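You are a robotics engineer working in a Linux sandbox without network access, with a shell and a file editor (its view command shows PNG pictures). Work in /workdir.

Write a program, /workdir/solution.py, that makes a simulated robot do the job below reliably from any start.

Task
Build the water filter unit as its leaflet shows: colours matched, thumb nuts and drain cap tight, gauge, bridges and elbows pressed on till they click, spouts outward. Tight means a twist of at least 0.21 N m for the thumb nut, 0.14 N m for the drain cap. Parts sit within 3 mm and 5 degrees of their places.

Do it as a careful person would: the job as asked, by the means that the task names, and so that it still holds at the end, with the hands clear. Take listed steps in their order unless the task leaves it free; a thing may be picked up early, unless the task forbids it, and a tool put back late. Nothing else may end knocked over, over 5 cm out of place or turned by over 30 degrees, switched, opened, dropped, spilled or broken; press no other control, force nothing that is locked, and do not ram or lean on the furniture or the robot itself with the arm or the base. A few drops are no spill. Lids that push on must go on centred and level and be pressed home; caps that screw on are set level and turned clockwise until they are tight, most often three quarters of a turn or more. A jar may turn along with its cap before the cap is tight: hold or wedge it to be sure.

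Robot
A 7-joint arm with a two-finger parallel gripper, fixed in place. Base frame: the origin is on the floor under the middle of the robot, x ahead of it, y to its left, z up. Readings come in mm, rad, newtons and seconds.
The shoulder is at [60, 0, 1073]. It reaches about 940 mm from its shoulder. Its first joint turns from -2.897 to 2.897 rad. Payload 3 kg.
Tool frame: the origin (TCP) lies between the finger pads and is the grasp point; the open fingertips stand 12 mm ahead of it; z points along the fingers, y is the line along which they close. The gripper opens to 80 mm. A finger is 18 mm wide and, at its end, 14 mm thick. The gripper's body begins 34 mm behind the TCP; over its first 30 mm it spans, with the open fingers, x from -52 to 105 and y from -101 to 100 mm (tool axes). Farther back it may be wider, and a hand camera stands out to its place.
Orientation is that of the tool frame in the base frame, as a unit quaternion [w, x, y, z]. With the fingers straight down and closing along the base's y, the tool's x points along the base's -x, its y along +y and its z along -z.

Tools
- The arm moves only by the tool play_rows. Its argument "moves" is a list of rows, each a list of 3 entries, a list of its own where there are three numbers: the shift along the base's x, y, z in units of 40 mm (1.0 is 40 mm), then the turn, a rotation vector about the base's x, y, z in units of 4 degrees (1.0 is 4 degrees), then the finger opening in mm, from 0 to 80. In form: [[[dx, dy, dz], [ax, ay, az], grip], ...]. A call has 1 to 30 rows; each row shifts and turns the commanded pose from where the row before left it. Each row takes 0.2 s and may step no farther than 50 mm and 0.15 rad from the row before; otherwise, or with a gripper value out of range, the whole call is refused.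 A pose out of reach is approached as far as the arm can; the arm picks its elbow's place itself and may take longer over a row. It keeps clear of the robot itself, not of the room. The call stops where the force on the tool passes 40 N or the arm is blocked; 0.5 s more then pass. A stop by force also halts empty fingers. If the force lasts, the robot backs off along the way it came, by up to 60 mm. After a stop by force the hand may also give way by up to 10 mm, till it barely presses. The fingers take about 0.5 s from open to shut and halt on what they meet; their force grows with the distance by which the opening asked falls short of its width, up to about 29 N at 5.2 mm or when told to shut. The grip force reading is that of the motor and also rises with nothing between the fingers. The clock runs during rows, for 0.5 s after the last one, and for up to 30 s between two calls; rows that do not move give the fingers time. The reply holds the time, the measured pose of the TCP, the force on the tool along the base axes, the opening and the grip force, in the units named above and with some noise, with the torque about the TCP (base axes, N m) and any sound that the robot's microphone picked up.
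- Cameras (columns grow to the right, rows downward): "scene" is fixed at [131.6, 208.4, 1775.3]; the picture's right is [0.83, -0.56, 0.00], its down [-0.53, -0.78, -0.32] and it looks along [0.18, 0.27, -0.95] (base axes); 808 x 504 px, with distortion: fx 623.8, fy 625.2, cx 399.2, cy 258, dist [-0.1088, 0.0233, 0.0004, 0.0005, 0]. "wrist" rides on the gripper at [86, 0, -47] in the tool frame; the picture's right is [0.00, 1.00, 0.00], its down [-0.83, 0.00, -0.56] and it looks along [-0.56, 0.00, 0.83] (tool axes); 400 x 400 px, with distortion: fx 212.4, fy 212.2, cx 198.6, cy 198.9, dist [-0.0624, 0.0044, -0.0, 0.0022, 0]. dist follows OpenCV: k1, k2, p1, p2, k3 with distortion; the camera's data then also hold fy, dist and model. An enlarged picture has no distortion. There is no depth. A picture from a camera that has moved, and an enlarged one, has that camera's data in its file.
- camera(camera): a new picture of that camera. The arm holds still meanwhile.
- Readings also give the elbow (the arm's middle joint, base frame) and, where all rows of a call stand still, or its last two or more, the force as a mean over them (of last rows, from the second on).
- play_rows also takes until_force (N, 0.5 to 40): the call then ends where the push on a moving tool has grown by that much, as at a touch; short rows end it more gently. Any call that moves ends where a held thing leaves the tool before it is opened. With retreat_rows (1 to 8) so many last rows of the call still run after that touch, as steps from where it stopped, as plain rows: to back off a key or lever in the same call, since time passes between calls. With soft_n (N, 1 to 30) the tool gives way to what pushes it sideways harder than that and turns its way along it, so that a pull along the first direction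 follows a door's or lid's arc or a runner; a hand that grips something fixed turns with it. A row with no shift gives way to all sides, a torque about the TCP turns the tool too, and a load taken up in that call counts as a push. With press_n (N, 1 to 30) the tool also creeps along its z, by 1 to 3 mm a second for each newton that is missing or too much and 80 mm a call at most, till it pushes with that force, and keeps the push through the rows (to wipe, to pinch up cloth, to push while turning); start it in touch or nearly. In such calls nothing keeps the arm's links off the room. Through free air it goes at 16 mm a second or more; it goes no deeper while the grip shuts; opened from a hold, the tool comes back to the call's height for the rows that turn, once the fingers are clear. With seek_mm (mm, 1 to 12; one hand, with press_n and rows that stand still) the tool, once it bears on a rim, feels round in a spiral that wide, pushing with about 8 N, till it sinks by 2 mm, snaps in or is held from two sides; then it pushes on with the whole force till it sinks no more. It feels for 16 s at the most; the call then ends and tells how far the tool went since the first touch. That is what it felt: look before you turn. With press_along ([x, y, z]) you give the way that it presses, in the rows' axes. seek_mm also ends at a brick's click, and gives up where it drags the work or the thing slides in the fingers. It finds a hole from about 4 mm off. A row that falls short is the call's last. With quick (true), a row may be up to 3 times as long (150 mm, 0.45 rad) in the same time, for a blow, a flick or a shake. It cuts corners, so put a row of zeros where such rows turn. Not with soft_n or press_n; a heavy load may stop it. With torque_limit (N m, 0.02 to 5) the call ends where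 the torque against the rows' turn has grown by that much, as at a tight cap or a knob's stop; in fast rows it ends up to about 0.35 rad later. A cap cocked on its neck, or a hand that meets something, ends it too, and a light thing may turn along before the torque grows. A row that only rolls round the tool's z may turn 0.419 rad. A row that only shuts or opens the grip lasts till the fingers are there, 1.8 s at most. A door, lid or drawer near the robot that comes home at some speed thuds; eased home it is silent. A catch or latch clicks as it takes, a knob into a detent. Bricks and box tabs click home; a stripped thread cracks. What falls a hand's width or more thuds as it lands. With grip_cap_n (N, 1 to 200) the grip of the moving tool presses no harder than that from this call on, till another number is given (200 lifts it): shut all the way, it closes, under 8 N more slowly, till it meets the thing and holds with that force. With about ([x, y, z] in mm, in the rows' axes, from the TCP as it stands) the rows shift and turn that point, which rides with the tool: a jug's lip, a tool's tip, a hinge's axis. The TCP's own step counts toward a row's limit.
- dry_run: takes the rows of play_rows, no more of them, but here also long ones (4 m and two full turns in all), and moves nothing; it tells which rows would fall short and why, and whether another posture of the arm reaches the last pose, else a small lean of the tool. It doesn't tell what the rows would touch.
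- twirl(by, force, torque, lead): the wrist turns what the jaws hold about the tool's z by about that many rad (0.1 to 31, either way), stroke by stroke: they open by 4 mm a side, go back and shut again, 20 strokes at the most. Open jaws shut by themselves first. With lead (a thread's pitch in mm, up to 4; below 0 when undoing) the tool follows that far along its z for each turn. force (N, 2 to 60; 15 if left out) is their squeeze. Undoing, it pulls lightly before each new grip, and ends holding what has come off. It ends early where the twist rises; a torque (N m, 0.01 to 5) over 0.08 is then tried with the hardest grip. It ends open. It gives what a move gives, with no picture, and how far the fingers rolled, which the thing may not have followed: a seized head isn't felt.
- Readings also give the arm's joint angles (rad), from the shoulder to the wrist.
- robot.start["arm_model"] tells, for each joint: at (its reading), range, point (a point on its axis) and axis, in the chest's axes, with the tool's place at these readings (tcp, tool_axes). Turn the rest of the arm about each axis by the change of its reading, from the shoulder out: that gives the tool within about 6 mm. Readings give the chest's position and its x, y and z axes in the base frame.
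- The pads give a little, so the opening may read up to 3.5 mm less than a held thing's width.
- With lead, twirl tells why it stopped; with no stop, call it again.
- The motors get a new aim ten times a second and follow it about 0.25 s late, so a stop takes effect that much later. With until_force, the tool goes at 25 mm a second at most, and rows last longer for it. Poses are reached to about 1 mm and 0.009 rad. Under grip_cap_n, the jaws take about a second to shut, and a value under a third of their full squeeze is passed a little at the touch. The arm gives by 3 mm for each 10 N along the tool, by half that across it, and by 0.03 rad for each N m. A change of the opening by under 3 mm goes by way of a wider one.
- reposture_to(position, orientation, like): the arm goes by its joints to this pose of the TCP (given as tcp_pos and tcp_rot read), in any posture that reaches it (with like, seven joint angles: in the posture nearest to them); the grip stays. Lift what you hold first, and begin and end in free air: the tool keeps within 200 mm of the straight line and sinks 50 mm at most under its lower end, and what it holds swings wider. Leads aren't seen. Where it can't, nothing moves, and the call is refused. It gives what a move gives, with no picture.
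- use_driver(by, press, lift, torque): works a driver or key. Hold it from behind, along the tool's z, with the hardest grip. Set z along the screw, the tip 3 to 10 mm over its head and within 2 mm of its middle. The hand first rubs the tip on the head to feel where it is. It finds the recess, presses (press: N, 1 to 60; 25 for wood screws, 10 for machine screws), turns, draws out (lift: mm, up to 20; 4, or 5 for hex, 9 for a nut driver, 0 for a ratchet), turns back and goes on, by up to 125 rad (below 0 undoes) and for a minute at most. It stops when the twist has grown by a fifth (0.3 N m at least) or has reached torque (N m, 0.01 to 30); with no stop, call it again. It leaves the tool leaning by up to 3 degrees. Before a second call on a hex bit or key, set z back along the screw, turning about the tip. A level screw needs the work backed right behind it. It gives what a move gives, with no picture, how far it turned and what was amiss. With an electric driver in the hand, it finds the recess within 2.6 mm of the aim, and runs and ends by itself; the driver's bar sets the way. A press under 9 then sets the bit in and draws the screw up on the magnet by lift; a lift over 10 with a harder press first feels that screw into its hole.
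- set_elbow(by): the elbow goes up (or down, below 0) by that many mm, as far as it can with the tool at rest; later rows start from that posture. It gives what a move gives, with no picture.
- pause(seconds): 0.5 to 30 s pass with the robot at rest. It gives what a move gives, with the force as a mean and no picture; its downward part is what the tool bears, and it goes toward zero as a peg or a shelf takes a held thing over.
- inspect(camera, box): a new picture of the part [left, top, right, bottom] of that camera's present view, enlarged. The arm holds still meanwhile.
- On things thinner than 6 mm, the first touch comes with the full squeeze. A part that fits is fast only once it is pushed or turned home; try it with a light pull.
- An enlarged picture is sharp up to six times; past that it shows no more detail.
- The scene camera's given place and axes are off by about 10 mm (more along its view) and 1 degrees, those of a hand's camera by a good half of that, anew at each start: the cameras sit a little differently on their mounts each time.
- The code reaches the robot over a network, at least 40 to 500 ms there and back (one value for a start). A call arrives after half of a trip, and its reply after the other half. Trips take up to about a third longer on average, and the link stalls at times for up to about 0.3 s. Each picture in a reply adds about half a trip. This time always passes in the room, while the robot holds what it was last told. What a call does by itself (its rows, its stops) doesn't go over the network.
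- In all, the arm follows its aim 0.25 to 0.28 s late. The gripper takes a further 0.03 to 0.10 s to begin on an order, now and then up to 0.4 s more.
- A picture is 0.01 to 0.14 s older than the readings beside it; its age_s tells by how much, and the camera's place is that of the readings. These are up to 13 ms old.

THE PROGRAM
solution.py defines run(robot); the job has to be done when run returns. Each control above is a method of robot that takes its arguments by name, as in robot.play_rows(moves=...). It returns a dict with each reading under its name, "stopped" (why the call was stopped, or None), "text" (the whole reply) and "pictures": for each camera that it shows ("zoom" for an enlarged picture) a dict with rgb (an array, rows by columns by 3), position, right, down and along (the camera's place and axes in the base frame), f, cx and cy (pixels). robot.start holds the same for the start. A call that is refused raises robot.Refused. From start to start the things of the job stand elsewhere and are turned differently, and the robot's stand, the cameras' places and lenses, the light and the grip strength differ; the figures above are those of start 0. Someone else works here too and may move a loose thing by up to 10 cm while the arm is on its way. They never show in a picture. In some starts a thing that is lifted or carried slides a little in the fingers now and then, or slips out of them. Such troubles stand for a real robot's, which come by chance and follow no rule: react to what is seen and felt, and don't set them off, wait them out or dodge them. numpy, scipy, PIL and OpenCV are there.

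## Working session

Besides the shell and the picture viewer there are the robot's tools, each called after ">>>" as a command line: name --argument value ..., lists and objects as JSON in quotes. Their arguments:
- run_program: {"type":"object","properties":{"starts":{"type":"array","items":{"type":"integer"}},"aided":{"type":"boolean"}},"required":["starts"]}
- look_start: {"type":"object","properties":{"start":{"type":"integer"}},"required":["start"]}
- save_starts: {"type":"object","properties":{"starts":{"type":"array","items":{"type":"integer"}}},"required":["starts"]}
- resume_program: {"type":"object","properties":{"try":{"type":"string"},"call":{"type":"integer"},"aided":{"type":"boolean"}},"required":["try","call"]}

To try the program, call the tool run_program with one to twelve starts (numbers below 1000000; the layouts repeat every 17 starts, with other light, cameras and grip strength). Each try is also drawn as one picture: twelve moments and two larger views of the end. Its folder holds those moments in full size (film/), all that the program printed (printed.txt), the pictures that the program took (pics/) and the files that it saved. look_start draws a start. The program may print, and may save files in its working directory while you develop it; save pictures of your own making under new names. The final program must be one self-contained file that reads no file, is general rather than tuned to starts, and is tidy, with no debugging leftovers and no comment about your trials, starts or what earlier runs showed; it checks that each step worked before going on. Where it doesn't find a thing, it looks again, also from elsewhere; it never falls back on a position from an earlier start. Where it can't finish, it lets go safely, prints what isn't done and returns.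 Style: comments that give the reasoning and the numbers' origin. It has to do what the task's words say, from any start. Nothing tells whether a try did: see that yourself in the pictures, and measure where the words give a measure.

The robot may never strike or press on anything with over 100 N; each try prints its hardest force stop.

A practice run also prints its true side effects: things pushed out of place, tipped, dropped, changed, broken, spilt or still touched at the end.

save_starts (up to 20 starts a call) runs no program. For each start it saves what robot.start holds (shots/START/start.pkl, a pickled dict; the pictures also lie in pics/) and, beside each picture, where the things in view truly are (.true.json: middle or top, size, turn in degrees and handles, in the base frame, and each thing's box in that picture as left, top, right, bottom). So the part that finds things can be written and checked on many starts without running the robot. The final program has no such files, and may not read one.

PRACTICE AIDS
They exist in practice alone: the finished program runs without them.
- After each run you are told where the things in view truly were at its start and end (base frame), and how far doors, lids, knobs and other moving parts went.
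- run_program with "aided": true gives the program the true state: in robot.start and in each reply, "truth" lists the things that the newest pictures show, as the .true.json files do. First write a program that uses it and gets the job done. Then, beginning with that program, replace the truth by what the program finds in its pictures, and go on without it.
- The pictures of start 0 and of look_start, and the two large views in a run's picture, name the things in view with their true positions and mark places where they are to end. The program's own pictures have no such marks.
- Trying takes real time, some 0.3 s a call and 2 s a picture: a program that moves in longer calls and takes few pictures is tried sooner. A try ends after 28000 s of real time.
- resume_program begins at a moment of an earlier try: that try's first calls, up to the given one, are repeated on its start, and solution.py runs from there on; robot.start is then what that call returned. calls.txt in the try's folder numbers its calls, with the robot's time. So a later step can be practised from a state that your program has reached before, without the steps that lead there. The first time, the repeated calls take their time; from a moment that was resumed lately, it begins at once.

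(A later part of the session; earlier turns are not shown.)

```bash
cd /workdir && cat src/70_scout.py; echo; cat src/72_hands.py; echo; cat src/80_job.py
```

```text
# ---------------------------------------------------------------- getting to know the bench

class Scout:
    """Finds the base, the parts and whatever else is in the way."""

    def __init__(self, eyes, pilot):
        self.eyes, self.pilot, self.arm, self.bench = eyes, pilot, pilot.arm, pilot.bench
        self.unsure = []  # places where something may have been moved or dropped
        self.missed = []  # things that were once taken for gone

    def look_down_on(self, point, height, yaws=(0,), leans=(-15, -25, -5, 5)):
        """Brings the hand to that height over the bench, or 60 mm more, its camera looking at the point.

        Yaws count in degrees from the arm's own direction; the first that can be reached is taken.
        """
        return self.pilot.visit([
            self.eyes.pose_for(point, hand_axes(self.pilot.bearing(point) + yaw * DEG, lean * DEG), z)
            for z, yaw, lean in itertools.product(self.bench.level + height + np.array([0, 60]), yaws, leans)])

    def from_three_sides(self, point, height, picture):
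        views = [picture() for yaws in ((0, 180), (-80, -50, -110), (80, 50, 110))
                 if self.look_down_on(point, height, yaws)]
        return views or [picture()]

    def search(self, views, thing):
        return Search(views, self.bench.things([thing]), thing.bottom)

    def locate_base(self):
        """The scene camera shows roughly where the base is, unless the arm is in its way."""
        views = [View(picture) for picture in self.eyes.robot.start["pictures"].values()]
        for view in views:
            view.balance()
        self.arm.fingers(80)
        self.arm.rise(max(self.bench.level + 350 - self.arm.pose.p[2], 0))
        ahead = self.pilot.bearing(self.arm.pose.p)
        for swing in (0, -60, 60, -100, 100):
            if swing:
                yaw = ahead + swing * DEG
                spot = Pose.flat(*self.pilot.chain.shoulder[:2], self.bench.level + 400, yaw)([380, 0, 0])
                self.pilot.visit([Pose(spot, hand_axes(yaw))])
                views = [self.eyes.scene(), self.eyes.wide()]
            pose = find_base(views, self.bench.level)
            if pose and self.look_down_on(pose.p, 350):
                view = self.eyes.wide()
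                view.balance()
                self.eyes.gain = view.gain
                pose = find_base([view], self.bench.level)
                if pose:
                    self.bench.base.pose = pose
                    return
        raise Setback("the base was not found")

    def calibrate(self):
        """Views from all round, and steep and slanted ones, part the camera's errors from the base's."""
        base, views = self.bench.base.pose, []
        for yaws, leans, height in (((0,), (-34, -25, -15), 315), ((-75, -60), (-10, -20, -30), 315),
                                    ((0,), (10, 0), 315), ((50,), (-25, -15, -5), 420),
                                    ((100, 80), (0, -12, -25), 315), ((175, 160), (-20, -30, -40), 315)):
            if self.look_down_on(base(LABEL_SPOTS.mean(0)), height, yaws, leans):
                views += [self.eyes.zoom(base(spot), 45) for spot in LABEL_SPOTS]
        self.bench.base.pose = self.eyes.calibrate(views, base)

    def check_base(self):
        """Measures the base's place anew from its labels, wherever it has got to."""
        bench = self.bench
        for yaws in ((0, -40, 40), (60, -60, 0), (-60, 0)):
            self.look_down_on(bench.base.pose(LABEL_SPOTS.mean(0)), 350, yaws, (-30, -22, -15))
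            rough = find_base([self.eyes.wide()], bench.level) or bench.base.pose
            views = [self.eyes.zoom(rough(spot), 35) for spot in LABEL_SPOTS]
            # The lettering would catch a fit that starts more than 4 mm off.
            starts = [bench.base.pose, find_base(views + [self.eyes.wide()], bench.level) or rough]
            for base in starts:
                x, share = fit(views, BASE.solids, ("red", "blue"), lambda x: base @ Pose.flat(*x[:2], 0, x[2]),
                               np.zeros(3), [5, 5, 0.04], (3, 1.5, 1), bench.hiders([bench.base]))
                if share > 0.8:
                    return bench.move_base(base @ Pose.flat(*x[:2], 0, x[2]))
        raise Setback("the base isn't where it was")

    def survey(self, yaws=(0,), fallen=False):
        """Pictures the bench all round the base, and finds the missing parts and the furniture."""
        bench, groups = self.bench, []
        for aim in ((-290, 130), (-300, -80), (0, -100), (230, -80), (230, 150), (130, 330), (0, 150), (-200, 330)):
            if self.look_down_on(bench.base.pose([*aim, 0]), 370, yaws, (-22, -15, -5, 5)):
                first, group = self.arm.pose, [self.eyes.wide()]
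                # Two steps at right angles let edges of any direction show their parallax.
                for side in (-1, 1):
                    self.arm.settle(first.shifted(first.R @ [50, side * 35, 0] * [1, 1, 0]), within=4)
                    group.append(self.eyes.wide())
                groups.append(group)
        views = sum(groups, [])
        if fallen:
            self.take_stock([group[0] for group in groups])
        else:
            for kind in filter(self.missing, KINDS):
                found = Search(views, bench.things(), bench.level).find(kind, kind.rests[:1], self.near_base)
                bench.loose += [thing for score, thing in found[:self.missing(kind)] if score > SURE]
            bench.area = cv2.convexHull(np.float32([thing.pose.p[:2] for thing in bench.things()]))
        free = Search(views, bench.things(), bench.level).free
        points = np.vstack([stereo_points(group, bench.level, free[group[0]]) for group in groups])
        bench.furniture = furniture_relief(points, bench.base.pose, bench.columns())
        return views

    def near_base(self, place):
        return np.linalg.norm(place - self.bench.base.pose.p) < 560

    def on_unit(self, place):
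        return np.all(np.abs(self.bench.base.pose.inv()(place)[:2]) < [170, 70])

    def missing(self, kind):
        return kind.count - sum(thing.kind is kind for thing in self.bench.things())

    def unseen(self, views, things, least):
        """Those of the things whose place is in sight, but shows too little of their paint."""
        scores = [self.search(views, thing).score(thing) for thing in things]
        return [thing for thing, score in zip(things, scores) if score is not None and score < least]

    def take_stock(self, views):
        """Forgets the parts that are gone from their places, and finds missing ones however they lie."""
        bench = self.bench
        for thing in self.unseen(views, bench.loose, 0.3):
            bench.loose.remove(thing)
        for kind in filter(self.missing, KINDS):
            levels = ((0, self.near_base), (PLATE_TOP, self.near_base), (SHOULDER, self.on_unit), (HEAD_TOP, self.on_unit))
            found = [pair for height, allowed in levels
                     for pair in Search(views, bench.things(), bench.level + height).find(kind, kind.rests, allowed)]
            tried = []
            for score, thing in sorted(found, key=lambda pair: -pair[0]):
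                fresh = all(np.linalg.norm((thing.middle - other)[:2]) > 30 for other in tried)
                if self.missing(kind) and score > 0.35 and fresh and len(tried) < kind.count + 2:
                    tried.append(thing.middle)
                    bench.loose += self.examined(thing)

    def examined(self, rough):
        """The part as close pictures from three sides show it to lie, in a list; none if it isn't there."""
        kind, options = rough.kind, []
        views = self.from_three_sides(rough.middle, 240, lambda: self.eyes.zoom(rough.corners, 25))
        search = Search(views, self.bench.things(), rough.bottom)
        starts = [rough] + [search.best(kind.turned(rest, point)) for rest in kind.rests if kind is not HEAD
                            for point in search.crossing(kind.mark(rest)[0], rough.middle)]
        for start in starts:
            thing, share = search.refined(start, (9, 6, 4, 2), 0.15)
            if thing.pose.tilt < 8 * DEG:
                thing.pose = Pose.about(thing.middle, np.cross(thing.pose.R[:, 2], UP)) @ thing.pose
                thing.pose = Pose.flat(*thing.pose.p, thing.pose.yaw)
            if thing.bottom < self.bench.level + 3:
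                thing.pose = thing.pose.raised(self.bench.level - thing.bottom)
            thing, share = search.refined(thing, (2, 1))
            options.append((share + 0.5 * (search.score(thing) or 0), thing))
        merit, thing = max(options, key=lambda option: option[0])
        return [thing] * (merit > 0.85)

    def look_again(self, all_over=False):
        """Looks where something may have changed and, while parts are missing, all over the bench."""
        while self.unsure:
            place = np.append(self.unsure[-1][:2], self.bench.level)
            self.unsure = [other for other in self.unsure if np.linalg.norm((other - place)[:2]) > 90]
            self.take_stock(self.from_three_sides(place, 280, self.eyes.wide))
        for yaw in (-50, 50):
            if any(map(self.missing, KINDS)) or all_over and yaw < 0:
                self.survey((yaw, yaw / 2, 0), fallen=True)

    def lose(self, thing):
        self.bench.loose.remove(thing)
        self.unsure.append(thing.middle)

    def close_look(self, thing):
        """The part as an enlarged picture shows it, and the share of its outline that fits."""
        search = self.search([self.eyes.zoom(thing.corners, 12)], thing)
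        found, share = search.refined(search.spun(thing), (7, 4, 2, 1))
        if share < 0.7:
            other = search.refined(search.spun(search.climbed(thing)), (7, 4, 2, 1))
            found, share = other if other[1] > share + 0.1 else (found, share)
        return found, share

    def review(self, held=()):
        """Checks that the loose parts round the hand are still where they were; held ones hide them."""
        view = self.eyes.wide()
        view.hiders += held
        # Glare can make a part seem gone from one side, so none is taken for gone twice at a place.
        near = [thing for thing in self.bench.loose if np.linalg.norm((thing.middle - view.tool.p)[:2]) < 200
                and all(np.linalg.norm(thing.middle - other.middle) > 8 for other in self.missed)]
        for thing in self.unseen([view], near, 0.25):
            found, share = self.close_look(thing)
            if share < 0.55 or np.linalg.norm(found.middle - thing.middle) > 8:
                self.missed.append(thing)
                self.lose(thing)
                raise Setback(f"the {thing.kind.name} has been moved")

    def pinpoint(self, thing):
        """Measures a loose part's place from close by; a plan holds only if it is about as expected."""
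        found, share = self.close_look(thing)
        if share < 0.5:
            self.lose(thing)
            raise Setback(f"the {thing.kind.name} isn't where it was")
        turned = wrap(rotvec(found.pose.R @ thing.pose.R.T)[2], thing.kind.period or 2 * np.pi)
        shift = np.linalg.norm(found.middle - thing.middle)
        thing.pose = Pose.about(found.middle, (turned - rotvec(found.pose.R @ thing.pose.R.T)[2]) * UP) @ found.pose
        if shift > 10 or abs(turned) > 12 * DEG:
            raise Setback(f"the {thing.kind.name} stands otherwise than it seemed")

    def socket_colours(self, views):
        """The cartridges' colours from IN to OUT; black is the socket that shows none of the others."""
        around = np.arange(24) * np.pi / 12
        rim = np.column_stack([25 * np.cos(around), 25 * np.sin(around), np.full(24, SOCKET_TOP)])
        votes = {}
        for x, colour in itertools.product(SOCKET_XS, CARTRIDGES):
            points = self.bench.base.pose(rim + [x, ROW_Y, 0])
            votes[x, colour] = colour in HUES and sum(
                likeness(view.sample(uv[None]), colour).mean()
                for view in views for uv in [view.project(points)] if view.inside(uv).all())
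        colours = max(itertools.permutations(CARTRIDGES),
                      key=lambda order: sum(votes[pair] for pair in zip(SOCKET_XS, order)))
        for socket, colour in zip(SOCKETS, colours):
            socket.colour = colour
        return colours

# ---------------------------------------------------------------- handling the parts

class Hand:
    """Takes a part, keeps track of how it sits in the fingers, and sets it down."""

    def __init__(self, scout):
        self.scout, self.pilot = scout, scout.pilot
        self.arm, self.eyes, self.bench = scout.arm, scout.eyes, scout.bench
        self.held = None    # a Thing, placed in the tool's frame
        self.origin = None  # where it stood
        self.width, self.looked = 0, None

    @property
    def load(self):
        """Balls round what is held."""
        corners = self.held.pose(self.held.kind.corners) if self.held else np.zeros((0, 3))
        return np.append(corners, np.full((len(corners), 1), 2), 1)

    @property
    def foot(self):
        return self.arm.pose @ self.held.pose

    def holds(self):
        return self.arm.width > self.width - 5

    def come_over(self, tool, q, height):
        """Comes to a pose that much higher than the tool's, or to one over all loose parts."""
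        lowest = np.min(self.load[:, :3] @ tool.R[2], initial=-FINGERTIP)
        self.pilot.travel(tool.raised(max(height, self.bench.level + OVERHEAD - tool.p[2] - lowest)), q, self.load)

    def lower(self, goal, q, *settling):
        """Goes down to the goal, feeling for anything in the way."""
        over = Pose((*goal.p[:2], self.arm.pose.p[2]), goal.R)
        if not (self.arm.follow([over, goal.raised(2)], 15, until_force=3.5) and self.arm.settle(goal, q, *settling)):
            raise Setback("something was in the way")

    def grasp(self, move):
        arm, thing, pick = self.arm, move.thing, move.pick
        # Of the poses in which the part looks the same, this is the one that the grip refers to.
        hold = move.grip.pose @ Pose((0, pick.sweep, 0))
        thing.pose = pick.tool @ hold.inv()
        arm.fingers(pick.opening)
        self.come_over(pick.tool, pick.q, 50)
        self.scout.review()
        if thing.kind is not BASE:
            # The last look is taken with the fingertips just over the part.
            top = thing.pose(thing.kind.corners)[:, 2].max()
            self.lower(pick.tool.raised(max(top - pick.tool.p[2] + 20, 5)), pick.q, 1.5)
            self.scout.pinpoint(thing)
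        self.lower(thing.pose @ hold, pick.q, 0.8)
        arm.fingers(0)
        # The pads give by up to 3.5 mm.
        if not -4.5 < arm.width - move.grip.width < 2:
            arm.fingers(pick.opening)
            raise Setback(f"the fingers missed the {thing.kind.name}")
        self.width = arm.width

    def take(self, move):
        arm, thing = self.arm, move.thing
        self.grasp(move)
        arm.rest()
        # Shutting has centred the part between the pads, and squared it with them.
        grip = thing.pose @ move.grip.pose
        side = arm.pose.R[:, 1] * [1, 1, 0]
        twist = rotvec(arm.pose.R @ grip.R.T)[2]
        squared = Pose(grip.p + side * (side @ (arm.pose.p - grip.p)), turn(twist * UP) @ grip.R)
        self.origin = squared @ move.grip.pose.inv()
        self.bench.loose.remove(thing)
        self.held = Thing(thing.kind, arm.pose.inv() @ self.origin)
        self.looked = self.look((1.5, 1, 0.8))[0]
        # A slow start lets the part settle in the pads.
        if not (arm.rise(10, 5) and self.holds()):
            raise Setback(f"the {thing.kind.name} didn't come up")

    def look(self, reaches):
        """How the part seems to sit: it can slide in the pads' plane and swing about their axis."""
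        kind, held = self.held.kind, self.held.pose
        view = self.eyes.zoom(self.foot(kind.corners), 10)

        def pose_of(x):
            return view.tool @ Pose([x[0], 0, x[1]], turn([0, x[2], 0])) @ held

        return fit([view], kind.solids, kind.paints, pose_of, np.zeros(3), np.array([1.5, 1.5, 0.03]),
                   reaches, self.bench.hiders())

    def check_hold(self):
        """Follows a part that has slid; comparing with the first look cancels the model's errors."""
        if not self.holds():
            raise Setback(f"the {self.held.kind.name} slipped out")
        x, share = self.look((4, 2.5, 1.5, 1, 0.8))
        slid = Pose([x[0] - self.looked[0], 0, x[1] - self.looked[1]], turn([0, x[2] - self.looked[2], 0]))
        if share > 0.7 and np.linalg.norm(slid(self.held.pose.p) - self.held.pose.p) > 1.2:
            self.held.pose = slid @ self.held.pose

    def open(self):
        self.arm.fingers(self.width + RELEASE + 1.5)

    def let_go(self):
        """Opens and rises clear of the part; gives it as it stands."""
        thing, self.held = Thing(self.held.kind, self.foot), None
        self.open()
        top = thing.pose(thing.kind.corners)[:, 2].max()
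        self.arm.rise(max(top - self.arm.pose.p[2] + 22, 5), 8)
        return thing

    def set_down(self, move):
        """Stands the held part on the bench."""
        goal, q = move.goal, move.place.q
        self.come_over(move.place.tool, q, 30)
        self.check_hold()
        self.lower(goal.raised(5) @ self.held.pose.inv(), q, 1.5)
        self.arm.rise(-12, 1, until_force=2)
        thing = self.let_go()
        thing.pose = Pose.flat(*thing.pose.p[:2], self.bench.level, thing.pose.yaw)
        self.bench.loose.append(thing)

    def slide(self, move):
        """Slides the base along the bench by one of its sockets."""
        arm, bench = self.arm, self.bench
        self.grasp(move)
        grip = arm.pose.inv() @ bench.base.pose
        arm.follow([arm.pose.shifted(move.place.tool.p - move.pick.tool.p)], 5, until_force=15)
        pose = arm.pose @ grip
        bench.move_base(Pose.flat(*pose.p[:2], bench.level, pose.yaw))
        self.open()
        arm.rise(40, 10)
        self.scout.check_base()


class Fitter:
    """Puts the held part on its seat and makes it fast."""

    def __init__(self, hand):
        self.hand, self.arm, self.eyes, self.bench, self.pilot = hand, hand.arm, hand.eyes, hand.bench, hand.pilot

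    def aim(self, step, seat):
        """The seat as a close look at what carries it shows it."""
        bench, hand = self.bench, self.hand
        host = next(thing for thing in bench.things() if thing.kind is step.host)
        mouth = seat.p + (bench.level + step.mouth - seat.p[2]) * UP
        view = self.eyes.zoom(mouth, 50)

        def shift(x):
            return Pose(mouth) @ Pose.flat(x[0], x[1], 0, x[2]) @ Pose(-mouth)

        x, share = fit([view], host.kind.solids, host.kind.paints, lambda x: shift(x) @ host.pose, np.zeros(3),
                       np.array([1.5, 1.5, 0.003]), (3, 1.5, 0.8, 0.6),
                       bench.hiders([host]) + Thing(step.kind, hand.foot).hiders)
        if share < 0.33 or np.linalg.norm(x[:2]) > 4:
            raise Setback(f"the {step.kind.name}'s seat isn't where it was")
        return shift(x) @ seat if share > 0.55 else seat

    def fit(self, move):
        hand, step, seat, q = self.hand, move.step, move.goal, move.place.q
        kind, depth = step.kind, step.mouth - step.seat.p[2]
        if kind.twist:
            start, stroke = self.pilot.widest_roll(move.place.tool, q, move.place.opening, max(move.place.cost, 0.5))
            seat, q = seat @ Pose.flat(0, 0, 0, -start), q + start * np.eye(7)[6]
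        hand.come_over(seat @ hand.held.pose.inv(), q, depth + 30)
        hand.lower(seat.raised(depth + 28) @ hand.held.pose.inv(), q, 1.5)
        hand.check_hold()
        if kind is not HEAD:
            seat = self.aim(step, seat)
        holes = hand.held.pose(grid({HEAD: POST_XS, BRIDGE: (-16, 16)}.get(kind, 0), 0, 0))
        hand.lower(seat.raised(depth + 3) @ hand.held.pose.inv(), q, 0.6, holes)
        clicks = self.arm.clicks
        self.enter(kind, seat, depth)
        if kind.twist:
            self.screw(kind, seat, q, stroke)
        elif step.clicks:
            self.snap(kind, seat, clicks)
        else:
            self.push(kind, seat)
        hand.let_go()
        self.bench.fitted.append(Thing(kind, seat))
        if not (kind.twist or step.clicks):
            self.verify(self.bench.fitted[-1])

    def short(self, seat):
        return self.hand.foot.p[2] - seat.p[2]

    def press(self, force, rows, **how):
        self.arm.stand(rows, press_n=force, press_along=[0, 0, -1], **how)
        if not self.hand.holds():
            raise Setback(f"the {self.hand.held.kind.name} slipped out")

    def sink(self, seat):
        """A light press goes by about 2 mm a row; a hard one would go faster, and land with a knock."""
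        self.press(4, 5 + int(np.clip(self.short(seat) / 1.7, 0, 25)))

    def enter(self, kind, seat, depth):
        """Gets the part's hole over its peg, or its foot into its socket."""
        self.sink(seat)
        for _ in range(2):
            if self.short(seat) > depth - 3.5:
                self.press(6 if kind.twist else 9, 10, seek_mm=4)
        if self.short(seat) > depth - 3:
            raise Setback(f"the {kind.name} didn't find its seat")

    def push(self, kind, seat):
        for force in (7, 7, 10, 13, 16):
            self.press(force, 7)
            if self.short(seat) < 1.5:
                return
        if self.short(seat) > 5:
            raise Setback(f"the {kind.name} stuck {self.short(seat):.0f} mm over its seat")

    def snap(self, kind, seat, clicks):
        """A firm push follows the click, and grows while there is none."""
        for force in (9, 13, 18):
            self.press(force, 7)
            if self.arm.clicks > clicks:
                return
        # The click may have been missed: a part that is fast resists a light pull.
        if self.short(seat) > 2 or self.arm.rise(3, 0.5, until_force=self.arm.state["force"][2] + 4):
            raise Setback(f"the {kind.name} didn't click")

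    def verify(self, thing):
        """Parts that neither click nor get tight are seen to sit on their seats."""
        kind, seat = thing.kind, thing.pose
        view = self.eyes.zoom(seat(kind.corners), 12)
        x, share = fit([view], kind.solids, kind.paints, seat.shifted, np.zeros(3),
                       np.array([0.7, 0.7, 5]), (4, 2, 1, 0.8), self.bench.hiders([thing]))
        if share < 0.42 or x[2] > 3:
            raise Setback(f"the {kind.name} doesn't sit on its seat")

    def roll(self, axis, angle, pace, **how):
        """Turns the hand clockwise about the upright through axis, by pace rad a row."""
        tool, rows = self.arm.pose, int(abs(angle) / pace) + 1
        return self.arm.follow([Pose(axis) @ Pose.flat(0, 0, 0, -angle * (i + 1) / rows) @ Pose(-axis) @ tool
                                for i in range(rows)], **how)

    def screw(self, kind, seat, q, stroke):
        arm, hand = self.arm, self.hand
        regrip = Pose(seat.p + (kind.grips[0] + 1) * UP, (seat @ hand.held.pose.inv()).R)

        def turned():
            # The last joint does most of the roll, so it tells which turn the hand is in.
            rolled = arm.q[6] - q[6]
            return rolled + wrap(rotvec(regrip.R @ arm.pose.R.T)[2] - rolled)

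        # A nut takes six turns, the cap three.
        for _ in range(int(18 * np.pi / stroke) + 3):
            free = self.roll(seat.p, stroke - turned(), 0.13, press_n=2, torque_limit=0.1)
            if not free and self.tighten(kind, seat, stroke - turned()):
                return
            hand.open()
            self.roll(seat.p, -turned(), 0.13)
            arm.settle(regrip, q, 1)
            arm.fingers(0)
            if not hand.holds():
                raise Setback(f"the {kind.name} came off its thread")
        raise Setback(f"the {kind.name} didn't get tight")

    def tighten(self, kind, seat, room):
        """Turns on in small steps till the twist is well over the one asked for."""
        twists = [0]
        for _ in range(int(min(room, 60 * DEG) / (2.5 * DEG))):
            self.roll(seat.p, 2.5 * DEG, 1.3 * DEG)
            twists.append(self.arm.state["torque"][2] / kind.twist)
            # Readings scatter by 0.03 N m; from about 0.4 N m on, the base turns along.
            if twists[-1] > 2 or min(twists[-2:]) > 1.4:
                return True
        # A weak grip slips before that.
        return len(twists) > 12 and np.median(twists[-9:]) > 1.15

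# ---------------------------------------------------------------- the job

class Job:
    def __init__(self, robot):
        self.arm = Arm(robot)
        self.bench = Bench(self.arm.chain.shoulder)
        self.pilot = Pilot(self.arm, self.bench)
        self.scout, self.planner = Scout(Eyes(robot, self.arm), self.pilot), Planner(self.pilot)
        self.hand = Hand(self.scout)
        self.fitter = Fitter(self.hand)
        self.steps = None

    def prepare(self):
        self.scout.locate_base()
        self.scout.calibrate()
        self.steps = leaflet(self.scout.socket_colours(self.scout.survey()))

    def advance(self):
        self.scout.look_again()
        move = self.planner.next_move(self.steps)
        if not move:
            raise Setback("no way to go on")
        self.carry_out(move)

    def carry_out(self, move):
        if move.thing is self.bench.base:
            return self.hand.slide(move)
        self.hand.take(move)
        if not move.step:
            return self.hand.set_down(move)
        self.fitter.fit(move)
        self.steps[0].remove(move.step)
        step_done = not self.steps[0]
        self.steps = [group for group in self.steps if group]
        if step_done or move.step.kind.twist:
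            self.scout.check_base()

    def recover(self):
        """Empties the hand and looks at what has become of things."""
        arm, hand = self.arm, self.hand
        if hand.held and hand.holds():
            arm.rise(25, 5, until_force=15)
            grip = Grip(hand.held.pose.inv(), hand.width, 0)
            hand.set_down(next(self.planner.putting_down(hand.held.kind, grip, hand.origin)))
        elif hand.held:
            self.scout.last_seen.append(arm.pose.p)
            hand.held = None
        arm.rise(30, 10)
        self.scout.check_base()

    def work(self):
        for setbacks in range(7):
            try:
                if setbacks:
                    self.recover()
                if self.steps is None:
                    self.prepare()
                while self.steps:
                    self.advance()
                return
            except Setback as setback:
                print("Setback:", setback)


def run(robot):
    Job(robot).work()
```

```bash
cd /workdir && cat dev/wrap.py; cat dev/hv.py; cat dev/lib.py; cat dev/pl.py; cat dev/rt.py; cat dev/fd.py; cat dev/rs.py; cat dev/ed.py
```

```text
# ======== development wrapper (never part of the final file)
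import pickle as _pickle, traceback as _tb, time as _time, sys as _sys, os as _os, glob as _glob
np.set_printoptions(precision=2, suppress=True, linewidth=170)
DEV = {'calls': [], 'fits': [], 'marks': []}
_KN = {k.name: k for k in KINDS + [BASE]}
_print, _out = print, open('dev.txt', 'w')
def print(*a, **k):
    if a and re.match('Setback|Not done|Done|\ncpu|\nCRASH', str(a[0])):
        _print('[%d]' % _n(), *[str(x).strip() for x in a]); _print('\n**[%d]' % _n(), *a, file=_out, flush=True, end='')
    else: _print(*a, **k, file=_out, flush=True)
def _v(a, n=1): return '(' + ','.join('%.*f' % (n, x) for x in a) + ')'
def _n(): return len(DEV['calls']) - 1
class _Spy:
    def __init__(s, robot):
        s._r = robot; s.start = robot.start; s.Refused = robot.Refused
        s._log('start', {}, robot.start)
    def _log(s, name, kw, r):
        r = dict(r)
        if r.get('pictures'):
            r['pictures'] = {k: {**p, 'rgb': cv2.imencode('.png', np.ascontiguousarray(p['rgb']))[1]} for k, p in r['pictures'].items()}
        f = _sys._getframe(2); where = []
        while f and len(where) < 9:
            where.append(f.f_code.co_name); f = f.f_back
        DEV['calls'].append((name, kw, r, where))
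    def __getattr__(s, name):
        def f(**kw):
            try: r = getattr(s._r, name)(**kw)
            except s.Refused as e:
                print('   REFUSED', name, str(e)[:200]); DEV['calls'].append((name, kw, {'refused': str(e)}, [])); raise
            s._log(name, kw, r)
            notes = [l for l in r['text'].split('\n') if re.search('heard|leant|blocked|left the|slid', l) and 'as far along' not in l and l != 'heard: snap']
            if 'seek_mm' in kw: print(' SEEK', end='')
            if r.get('stopped') and not re.search('as much as was asked|amount asked|it sank and bears', r['stopped']): notes.append(r['stopped'])
            if notes: print(' !![%d %s]' % (_n(), name[:6]), *[n[:110] for n in dict.fromkeys(notes)], end='')
            return r
        return f
_fit0 = fit
def fit(views, solids, paints, pose_of, start, prior, *a, **k):
    x, share = _fit0(views, solids, paints, pose_of, start, prior, *a, **k)
    f = _sys._getframe(1); who = f.f_code.co_name; up = f.f_back.f_code.co_name
    if len(views) <= 2 and up != 'find':
        hid = a[1] if len(a) > 1 else ()
        try: P, N, C = outline(views[0], placed(solids, pose_of(x)) + views[0].near(np.vstack([s.points for s in placed(solids, pose_of(x))]), list(hid) + views[0].hiders, 20), paints); uv = views[0].project(P)
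        except Exception: uv = np.zeros((0, 2))
        tag = {'refined': 'pin', 'look': 'hold', 'check_base': 'base', 'verify': 'ver'}.get(who, who)
        DEV['fits'].append((_n(), tag, x, share, uv))
        print(' %s%s%.2f' % (tag, _v(x if tag == 'ver' else list(x[:2]) + [a for a in x[2:] / DEG if abs(a) > .25]), share), end='')
        job = DEV['job']; T = DEV['calls'][-1][2].get('truth')
        if tag == 'hold' and T:
            k = job.hand.held.kind; mid = job.hand.foot((k.corners.min(0) + k.corners.max(0)) / 2)
            t = min(T, key=lambda t: np.linalg.norm(t['centre'] - mid) + 99 * (k.name.split()[-1] not in t['name'])); d = job.arm.pose.R.T @ (t['centre'] - mid)
            if 40 > np.linalg.norm(d) and (np.linalg.norm(d) > 2.2 or t['tilt'] > 1): print(' TRUE%s t%s' % (_v(d), t['tilt']), end='')
    return x, share
def _state(job):
    b, e, p = job.bench, job.scout.eyes, job.planner
    T = lambda t: (t.kind.name, t.pose.p, t.pose.R)
    colours = job.__dict__.get('_colours')
    return dict(base=T(b.base), loose=[T(t) for t in b.loose], fitted=[T(t) for t in b.fitted], area=b.area,
                furniture=(b.furniture.frame.p, b.furniture.frame.R, b.furniture.tops), home=p.home and T(p.home),
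                eyes=dict(fix=e.fix, offset=e.offset, gain=e.gain), mount=(e.mount.p, e.mount.R), lens=DEV['lens'], start=DEV['start'],
                steps=[[(s.kind.name, s.seat.p, s.seat.R, s.mouth, s.host.name) for s in g] for g in job.steps], time=job.arm.state['time_s'], call=_n(), q=job.arm.q)
def _restore(job, D):
    b, e = job.bench, job.scout.eyes
    T = lambda t: Thing(_KN[t[0]], Pose(t[1], t[2]))
    b.base, b.loose, b.fitted, b.area = T(D['base']), [T(t) for t in D['loose']], [T(t) for t in D['fitted']], D['area']
    b.furniture = Relief(Pose(*D['furniture'][:2]), D['furniture'][2]); job.planner.home = D['home'] and T(D['home'])
    for sock, c in zip(SOCKETS, ('orange', 'black', 'teal', 'green')): sock.colour = c
    e.__dict__.update(D['eyes']); e.mount = Pose(*D['mount'])
    job.steps = [[Step(_KN[k], Pose(p, R), m, _KN[h]) for k, p, R, m, h in g] for g in D['steps']]
_advance, _carry, _init = Job.advance, Job.carry_out, Job.__init__
def _advance2(job):
    DEV['marks'].append(_state(job)); _advance(job)
def _carry2(job, m):
    Bi = job.bench.base.pose.inv()
    print('\n#%d %s%s%s c%.1f L%d s%.1f%s' % (_n(), m.thing.kind.name, _v(Bi(m.thing.pose.p)[:2], 0), '' if m.step else '>' + _v(Bi(m.goal.p)[:2], 0), m.cost, 180.5 - m.pick.tool.tilt / DEG, m.pick.q[2], ' SW' * bool(m.pick.sweep)), end='')
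    DEV['move'] = m; _carry(job, m)
def _init2(job, robot):
    found = None
    if robot.start['time_s'] > 0:
        files = _glob.glob('/workdir/dev/resume.pkl'); pass
        found = min(_pickle.load(open(files[0], 'rb')), key=lambda D: np.abs(D['q'] - robot.start['joint angles']).max())
        print('mark', found['call'], np.abs(found['q'] - robot.start['joint angles']).max())
        robot.start = {**robot.start, 'pictures': {'wrist': found['lens']}, 'arm_model': found['start']['arm_model']}
    DEV['lens'] = robot.start['pictures']['wrist']; DEV['start'] = {k: v for k, v in robot.start.items() if k not in ('pictures', 'truth')}
    _init(job, robot); DEV['job'] = job
    if found: _restore(job, found); DEV['survey'] = found['eyes']
Job.advance, Job.carry_out, Job.__init__ = _advance2, _carry2, _init2
_tighten, _let_go, _look = Fitter.tighten, Hand.let_go, Hand.look
def _let_go2(h):
    m = DEV['move']
    if m.step and 'fit' == _sys._getframe(1).f_code.co_name: print(' end%s' % _v(h.bench.base.pose.R.T @ (h.foot.p - _sys._getframe(1).f_locals['seat'].p)), end='')
    return _let_go(h)
def _look2(h, *a):
    T = lambda t: (t.kind.name, t.pose.p, t.pose.R)
    r = _look(h, *a); DEV.setdefault('holds', []).append((_n(), T(h.held), [T(t) for t in h.bench.things()], _sys._getframe(1).f_code.co_name)); return r
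Hand.let_go, Hand.look = _let_go2, _look2
def _tighten2(f, *a):
    n = _n(); r = _tighten(f, *a)
    print(' T%s%s' % (_v([c[2]['torque'][2] * 100 for c in DEV['calls'][n:] if 'torque' in c[2]], 0), r), end=''); return r
Fitter.tighten = _tighten2
_run = run
def run(robot):
    t0 = _time.process_time()
    try: _run(_Spy(robot))
    except Exception: print('\nCRASH ' + ' < '.join('%s:%d' % (f.name, f.lineno) for f in _tb.extract_tb(_sys.exc_info()[2])[::-1][:6]), repr(_sys.exc_info()[1]))
    finally:
        DEV.pop('move', 0); job = DEV.pop('job'); e = job.scout.eyes; DEV['survey'] = dict(fix=e.fix, offset=e.offset, gain=e.gain, base=(job.bench.base.pose.p, job.bench.base.pose.R))
        _pickle.dump(DEV['marks'], open('marks.pkl', 'wb'))
        _pickle.dump(DEV, open('log.pkl', 'wb')); print('\ncpu %.0f s, calls %d, pictures %d' % (_time.process_time() - t0, len(DEV['calls']), sum(bool(c[2].get('pictures')) for c in DEV['calls'])))
# hv.py runs... : offline test of the in-hand estimate
exec(open('/workdir/dev/lib.py').read())
for sock,c in zip(SOCKETS,('orange','black','teal','green')): sock.colour=c
def view_at(L,n):
    name,kw,r,where=L['calls'][n]; st=[c[2] for c in L['calls'][:n+1] if 'tcp_pos' in c[2]][-1]; cal=L['survey']
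    p=unpack(list(r['pictures'].values())[0]); p['position']=p['position']-cal['offset']
    v=View(p,cal['fix']); v.tool=tp(st); v.hiders=placed(finger_solids(st['width']),v.tool,hide=True); v.balance(cal['gain']); v.truth=r.get('truth'); return v
TH=lambda t: Thing(KN[t[0]],Pose(t[1],t[2]))
def estimate(view,kind,held,hiders):
    down=-view.tool.R[2]*[1,0,1]; down=unit(down); across=np.cross([0,1,0],down)
    def pose_of(x): return view.tool@Pose(x[0]*across+x[1]*down,turn([0,x[2],0]))@held@Pose.flat(0,0,0,x[3])
    prior=np.array([0.5,3,0.02,0.05 if kind in ELBOWS.values() else 1e-4])
    R=[fit([view],kind.solids,kind.paints,pose_of,[0,s,0,0],prior,(3,1.5,1,0.8),hiders) for s in (0,4,8,12,-4)]
    return R,pose_of
if __name__=='__main__':
  ims=[]
  for run in sys.argv[2:]:
    L=getlog(run)
    for n,held,things,who in L['holds']:
        if who!='check_hold' or not re.search(sys.argv[1],held[0]): continue
        v=view_at(L,n); h=TH(held); R,pose_of=estimate(v,h.kind,h.pose,[s for t in things for s in TH(t).hiders])
        k=h.kind; x,sh=max(R,key=lambda r:r[1]-.012*abs(r[0][1])); c=(k.corners.min(0)+k.corners.max(0))/2
        t=min(v.truth,key=lambda t: np.linalg.norm(t['centre']-pose_of(0*x)(c))); d=t['centre']-pose_of(0*x)(c)
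        print(run[9:],n,k.name[:9],'x',(x/[1,1,DEG,DEG]).round(1),'%.2f'%sh,'| 0:%.2f'%R[0][1],'| true down %.1f t%d'%(-d[2],t['tilt']) if np.linalg.norm(d)<25 else '')
        ims.append(draw(v,placed(k.solids,pose_of(x))+v.hiders,k.paints,tag='%s %d'%(run[9:],n)))
  tile(ims[:24],8,size=187)
import glob, pickle, re, json, sys
from scipy.ndimage import gaussian_filter1d
for f in sorted(glob.glob('/workdir/src/*.py')): exec(compile(open(f).read(),f,'exec'))
np.set_printoptions(precision=2,suppress=True,linewidth=170)
def draw(view,solids,paints=None,k=1,tag=''):
    im=cv2.resize(view.rgb[...,::-1],None,fx=k,fy=k,interpolation=cv2.INTER_CUBIC)
    paints=paints or list({s.colour for s in solids if s.colour})
    try:
        P,N,C=outline(view,solids,paints)
        for u in view.project(P): cv2.circle(im,tuple(int(round(((a+.5)*k-.5)*16)) for a in u),14,(255,0,255),-1,cv2.LINE_AA,4)
    except ValueError: pass
    cv2.putText(im,tag,(3,12),0,.45,(0,255,255),1)
    return im
def tile(ims,cols,out='/workdir/dev/t.png',size=None):
    if size: ims=[cv2.resize(i,None,fx=size/max(i.shape[:2]),fy=size/max(i.shape[:2]),interpolation=cv2.INTER_AREA) for i in ims]
    h=max(i.shape[0] for i in ims); w=max(i.shape[1] for i in ims)
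    rows=-(-len(ims)//cols); W=np.zeros((rows*h,cols*w,3),np.uint8)
    for i,im in enumerate(ims): W[i//cols*h:i//cols*h+im.shape[0],i%cols*w:i%cols*w+im.shape[1]]=im
    cv2.imwrite(out,W)
def load(run,pat,fix=None):
    out=[]
    for e in pickle.load(open(glob.glob(f'/workdir/runs/{run}*/log.pkl')[0],'rb')):
        if re.search(pat,e['tag']):
            v=View(e['pic'],fix); v.tag=e['tag']; v.state=e.get('state'); out.append(v)
    return out
def shape_fit(views,make,x0,reaches=(2,1.2,.8,.5),paints=None,prior=3.0,label=''):
    """make(x)->placed solids; gradient edges where the paint isn't a known one."""
    x0=np.array(x0,float); x=x0.copy()
    for reach in reaches:
        S=make(x); M=[]
        for v in views:
            try: P,N,C=outline(v,S,paints or list({s.colour for s in S if s.colour}))
            except ValueError: continue
            if len(P)<5: continue
            uv=v.project(P); sc=v.px_per_mm(P.mean(0)); R=int(max(2,reach*sc))
            own=np.argmin([np.abs((P@s.faces[:,:3].T+s.faces[:,3]).max(1))+np.array([abs(cv2.pointPolygonTest(h,tuple(map(float,u)),True)) for u in uv]) for s in S for h in [cv2.convexHull(v.project(s.points).astype(np.float32))]],axis=0)
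            st=np.arange(-R-3,R+4); rgb=v.sample(uv[:,None]+N[:,None]*st[:,None])
            g=np.linalg.norm(gaussian_filter1d(rgb,.8,axis=1,order=1),axis=2)
            k=np.argmax(g[:,3:-3]*(1-.4*abs(st[3:-3])/R),1)+3; r=np.arange(len(k))
            a,b,c=g[r,k-1],g[r,k],g[r,k+1]; o=st[k]+np.clip(.5*(c-a)/np.maximum(2*b-a-c,1e-6),-.7,.7); f=b>2.5
            kn=np.isin(C,list(HUES))
            if kn.any(): o[kn],f[kn]=find_edges(v,uv[kn],N[kn],C[kn],R)
            M.append((v,own[f],(uv+N*o[:,None])[f],sc))
        def res(x):
            S=make(x); out=[]
            for v,own,E,sc in M:
                H=[cv2.convexHull(v.project(s.points).astype(np.float32)) for s in S]
                out+=[cv2.pointPolygonTest(H[i],(float(e[0]),float(e[1])),True)/sc for i,e in zip(own,E)]
            return np.array(out)
        for it in range(3):
            r=res(x); J=np.column_stack([(res(x+d)-r)/.05 for d in np.eye(len(x))*.05])
            w=1/(1+(r/(reach*.4))**2)**2/.15**2*.2
            H=J.T*w@J+np.eye(len(x))/prior**2
            x=x-np.linalg.solve(H,J.T@(w*r)+(x-x0)/prior**2)
    print(label,x,'\n     sd',np.sqrt(np.diag(np.linalg.inv(H))),'med',np.median(abs(r)).round(3),len(r))
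    return x
def start(s):
    d=pickle.load(open(f'/workdir/shots/{s}/start.pkl','rb'))
    T=json.load(open(f'/workdir/shots/{s}/pics/000_scene.true.json'))['things']
    b=[t for t in T if t['name']=='filter base'][0]
    return d,T,Pose.flat(b['centre'][0],b['centre'][1],740,b['yaw']*DEG)
def scene_fix(v,T):
    P=np.array([t['centre'] for t in T if t['size'][2]<31 and 'box' in t]); U=np.array([[(t['box'][0]+t['box'][2])/2-.5,(t['box'][1]+t['box'][3])/2-.5] for t in T if t['size'][2]<31 and 'box' in t])
    r=least_squares(lambda x:np.append((v.project(P,v.given.nudged(x))-U).ravel(),x/[10,10,15,.02,.02,.02]*.5),np.zeros(6),loss='soft_l1')
    return r.x
def tp(st):
    w,x,y,z=st['tcp_rot']; return Pose(st['tcp_pos'],Rotation.from_quat([x,y,z,w]).as_matrix())
def getlog(run):
    return pickle.load(open(sorted(glob.glob(f'/workdir/runs/{run}/log.pkl'))[-1],'rb'))
def unpack(p): return {**p,'rgb':cv2.imdecode(p['rgb'],1)}
def shots(L,pat='.',cal=None):
    """Views of the calls whose stack matches pat; cal = dict(fix, offset, gain)."""
    out=[]; st=None
    for i,(name,kw,r,where) in enumerate(L['calls']):
        if 'tcp_pos' in r: st=r
        if r.get('pictures') and re.search(pat,' '.join(where)):
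            for cam,p in r['pictures'].items():
                p=unpack(p); hand=kw.get('camera',cam)=='wrist'
                if cal and hand: p['position']=p['position']-cal['offset']
                v=View(p,cal['fix'] if cal and hand else None); v.tool=tp(st); v.state=st; v.i=i; v.tag='%d %s'%(i,' '.join(where[1:3])); v.age=p.get('age_s'); v.truth=r.get('truth')
                if hand: v.hiders=placed(finger_solids(st['width']),v.tool,hide=True)
                v.balance(cal['gain'] if cal and hand else None); out.append(v)
    return out
KN={k.name:k for k in KINDS+[BASE]}
def runof(s): return '01%d_start%d'%(7 if s<6 else 8,s)
def things_of(run,L=None):
    import os
    f=f'/workdir/runs/{run}/known.pkl'
    return [Thing(KN[n],Pose(p,R)) for n,p,R in (pickle.load(open(f,'rb')) if os.path.exists(f) else (L or getlog(run))['things'])]
exec(open('/workdir/dev/lib.py').read())
import time
class R: 
    def __init__(s,st): s.start=st
def world(s):
    D=pickle.load(open(f'/workdir/dev/lay{s}.pkl','rb'))
    arm=Arm(R(D['start'])); b=Bench(arm.chain.shoulder); K=[Thing(KN[n],Pose(p,Rm)) for n,p,Rm in D['things']]
    b.base=K[0]; b.loose=K[1:]; b.furniture=furniture_relief(np.load(f'/workdir/dev/pts{s}.npy'),K[0].pose,b.columns())
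    b.area=cv2.convexHull(np.float32([t.pose.p[:2] for t in K]))
    return b,Planner(Pilot(arm,b))
if __name__=='__main__':
  for s in map(int,sys.argv[1:]):
    b,P=world(s); out=[]; t=time.time(); steps=leaflet(list(CARTRIDGES)); Bi=b.base.pose.inv()
    for n in range(45):
        if not steps: break
        m=P.next_move(steps)
        if not m:
            m.step=steps[0][0]; m.thing=next(t for t in b.loose if t.kind is m.step.kind)
        th=m.thing; at='%s(%d,%d)'%(th.kind.name.split()[-1][:4],*Bi(th.pose.p)[:2])
        if not m: out.append('**STUCK '+at)
        elif m.cost>1.1 or not m.step: out.append(at+('' if m.step else '>(%d,%d)'%tuple(Bi(m.goal.p)[:2]))+' %.1f+%.1f'%(m.pick.cost,m.place.cost)+(' L%d'%(180-m.pick.tool.tilt/DEG+.5) if m.pick.tool.tilt<3.1 else '')+(' s%.1f'%m.pick.q[2] if m.pick.q[2] else '')+(' SW' if m.pick.sweep else ''))
        if th.kind is BASE: b.move_base(m.goal); continue
        b.loose.remove(th)
        if m.step:
            steps[0].remove(m.step); b.fitted.append(Thing(th.kind,b.base.pose@m.step.seat)); steps=[g for g in steps if g]
        else: b.loose.append(Thing(th.kind,m.goal))
    print(s,'%.0fs'%(time.time()-t),*out,sep='; ',flush=True)
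exec(open('/workdir/dev/lib.py').read())
class R:
    def __init__(s,st): s.start=st
def restore(run,k=-1):
    D=pickle.load(open(f'/workdir/runs/{run}/marks.pkl','rb'))[k]
    L=getlog(run); st={}
    for c in L['calls'][:D['call']+1]:
        if 'tcp_pos' in c[2]: st=c[2]
    arm=Arm(R({**D['start'],**st})); b=Bench(arm.chain.shoulder)
    T=lambda t: Thing(KN[t[0]],Pose(t[1],t[2]))
    b.base,b.loose,b.fitted,b.area=T(D['base']),[T(t) for t in D['loose']],[T(t) for t in D['fitted']],D['area']
    b.furniture=Relief(Pose(*D['furniture'][:2]),D['furniture'][2])
    steps=[[Step(KN[k],Pose(p,R_),m,KN[h]) for k,p,R_,m,h in g] for g in D['steps']]
    P=Planner(Pilot(arm,b)); P.home=D['home'] and T(D['home'])
    return D,b,P,steps
if __name__=='__main__':
    D,b,P,steps=restore('019_start3'); print(D['call'])
    m=P.next_move(steps); pi=P.pilot
    print(m.thing.kind.name,m.pick.tool.p,m.pick.q,pi.arm.pose.p,pi.arm.q)
    start=pi.arm.pose; goal=m.pick.tool; columns=b.columns()
    for h in np.arange(160,520,20):
        tops=[Pose((*p.p[:2],b.level+h),p.R) for p in (start,goal)]
        ends,reached=pi.chain.solve(*stacked(tops),[pi.arm.q,m.pick.q])
        path=np.linspace(*ends,40); balls=pi.balls(path,48)
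        print(h,reached,pi.room(balls,columns,40).min(),pi.room(balls,columns,40)[[0,-1]],(balls[...,2]-balls[...,3]).min()-b.level,ends[1])
exec(open('/workdir/dev/lib.py').read())
import time
NAMES={'sediment cartridge':'orange cartridge','carbon cartridge':'black cartridge','membrane cartridge':'teal cartridge','mineral cartridge':'green cartridge','filter head':'head','pressure gauge':'gauge','bridge pipe':'bridge'}
for run in sys.argv[1:]:
    L=getlog(run); cal=L['survey']; B=Pose(*cal['base'])
    V=shots(L,'survey',cal); t=time.time()
    T={}
    for c in L['calls']:
        for x in c[2].get('truth') or []: T[(x['name'],tuple(np.round(np.array(x['centre'])/5)))]=x
    T=list(T.values())
    known=[Thing(BASE,B)]
    print('==',run)
    for kind in KINDS:
        S=Search(V,known)
        F=S.find(kind,B.p[2],lambda p:(abs(B.inv()(p)[:2]-[-40,20])<[440,340]).all())
        out=[]
        for n,(s,th) in enumerate(F[:kind.count+1]):
            c=th.pose(np.vstack([q.points for q in kind.solids])); c=(c.min(0)+c.max(0))/2
            x=min(T,key=lambda x:np.linalg.norm(np.array(x['centre'][:2])-c[:2])); e=np.linalg.norm(np.array(x['centre'][:2])-c[:2])
            ok=e<9 and NAMES.get(x['name'],x['name']).split()[-1]==kind.name.split()[-1]
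            out.append(('| ' if n==kind.count else '')+'%.2f'%s+('(%.1f%s)'%(e,',%d°'%(wrap(th.pose.yaw-x['yaw']*DEG,kind.period)/DEG) if kind.period else '') if ok else '[%d,%d]'%tuple(B.inv()(th.pose.p)[:2])))
        print('',kind.name[:6],*out,end=';')
        known+=[th for s,th in F[:kind.count] if s>.55]
    print(time.time()-t)
    pickle.dump([(k.kind.name,k.pose.p,k.pose.R) for k in known],open(f'/workdir/runs/{run}/known.pkl','wb'))
# rs.py run: makes that run's checkpoints the ones to resume from, and lists their call numbers
import pickle,glob,sys,shutil
d=glob.glob('/workdir/runs/%s*'%sys.argv[1])[0]; shutil.copy(d+'/marks.pkl','/workdir/dev/resume.pkl')
n=len(pickle.load(open(d+'/log.pkl','rb'))['calls'])-1; total=int(open(d+'/calls.txt').read().strip().split('\n')[-1].split()[0])
print(d,'offset',total-n,[(D['call'],D['call']+total-n) for D in pickle.load(open(d+'/marks.pkl','rb'))])
def sub(f,a,b,n=1):
    f='/workdir/src/'+f if '/' not in f else f
    s=open(f).read(); assert a in s,(f,a); open(f,'w').write(s.replace(a,b,n))
def between(f,a,b,new):
    f='/workdir/src/'+f if '/' not in f else f
    s=open(f).read(); i=s.index(a); j=s.index(b,i) if b else len(s); open(f,'w').write(s[:i]+new+s[j:])
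```

```bash
cd /workdir && grep -ho "^#[0-9]* \(drain cap\|thumb nut\)\|T([-0-9,]*)\(True\|False\)" runs/02[34]*/dev.txt | tr '\n' ' ' | sed 's/#[0-9]* /\n/g' | grep "T(" | cut -c1-260 | sort | awk '{k=$1; if (c[k]++<22) print}'; cat dev/tq.py | head -20
```

```text
drain cap T(-1,14,20,20)True 
drain cap T(-11,13,18,20,19)True 
drain cap T(-2,12,12,13,21,15,24,24)True 
drain cap T(-3,15,13,18,17,16,8,12)False T(-4,10,19,20,18,22,21)True 
drain cap T(-4,15,13,22,17,19,18,16,16,21,24)True 
drain cap T(-5,15,10,17,19,22,20)True 
drain cap T(-6,13,17,21)False T(-5,15,47,51)True 
drain cap T(-7,16,16,27)False T(-5,24,48,49)True 
drain cap T(0,15,14,14,20,25)True 
drain cap T(2,10,27,19)True 
thumb nut T(-10,14,10,16,16,34,42)True 
thumb nut T(-14,4,11,10,8,9,5,13,14,14,22,18,27,38,34)True 
thumb nut T(-3,11,12,8,19,18,27,27,46)True 
thumb nut T(-4,21,23,27,52,46)True 
thumb nut T(-5,12,14,21,24,42,45)True 
thumb nut T(-5,18,10,20,14,28,28,17,2,5,21,41,26,44)True 
thumb nut T(-7,8,2,18,21,7,24,36,48)True 
thumb nut T(1,12,12,11,9,8,-3,3,19,20,21,26,21,23,32,22,19,16,13,10,10,8,9,1,13)False T(4,26,27,24,17,9,17,8,10,-1,1,16,23,31,20,15,14,21,13,16,5,12,-3,6,22)False T(3,7,8,3,-3,-2,7,26,35,21,25,23,18,12,15,2,0,-6,-2,27,19,25,22,24,18)False T(4,18,16,11,13,-4,-5
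thumb nut T(4,0,8,26,32,44)True 
thumb nut T(4,12,16,18,22,22,47,54)True 
exec(open('/workdir/dev/lib.py').read())
for run in sys.argv[1:]:
    L=getlog(run); C=L['calls']; prev=None; line=''
    for i,(name,kw,r,where) in enumerate(C):
        if 'tcp_pos' not in r: continue
        if 'screw' in where and 'roll' in where and kw['moves'][0][2]==0:
            d=(r['joint angles'][6]-prev['joint angles'][6])/DEG; want=-np.sum([m[1][2] for m in kw['moves']])*4
            if 'tighten' in where: line+=' %.0f:%.0f'%(d,r['torque'][2]*100)
            else: line+=' |%.0f%s:%.0f'%(d,'/%.0f'%want*bool(r['stopped']),r['torque'][2]*100)
        if 'let_go' in where and line: print(run,i,line,'z%.1f'%(prev['tcp_pos'][2]-740),'grip',prev['grasp_force']); line=''
        prev=r
```

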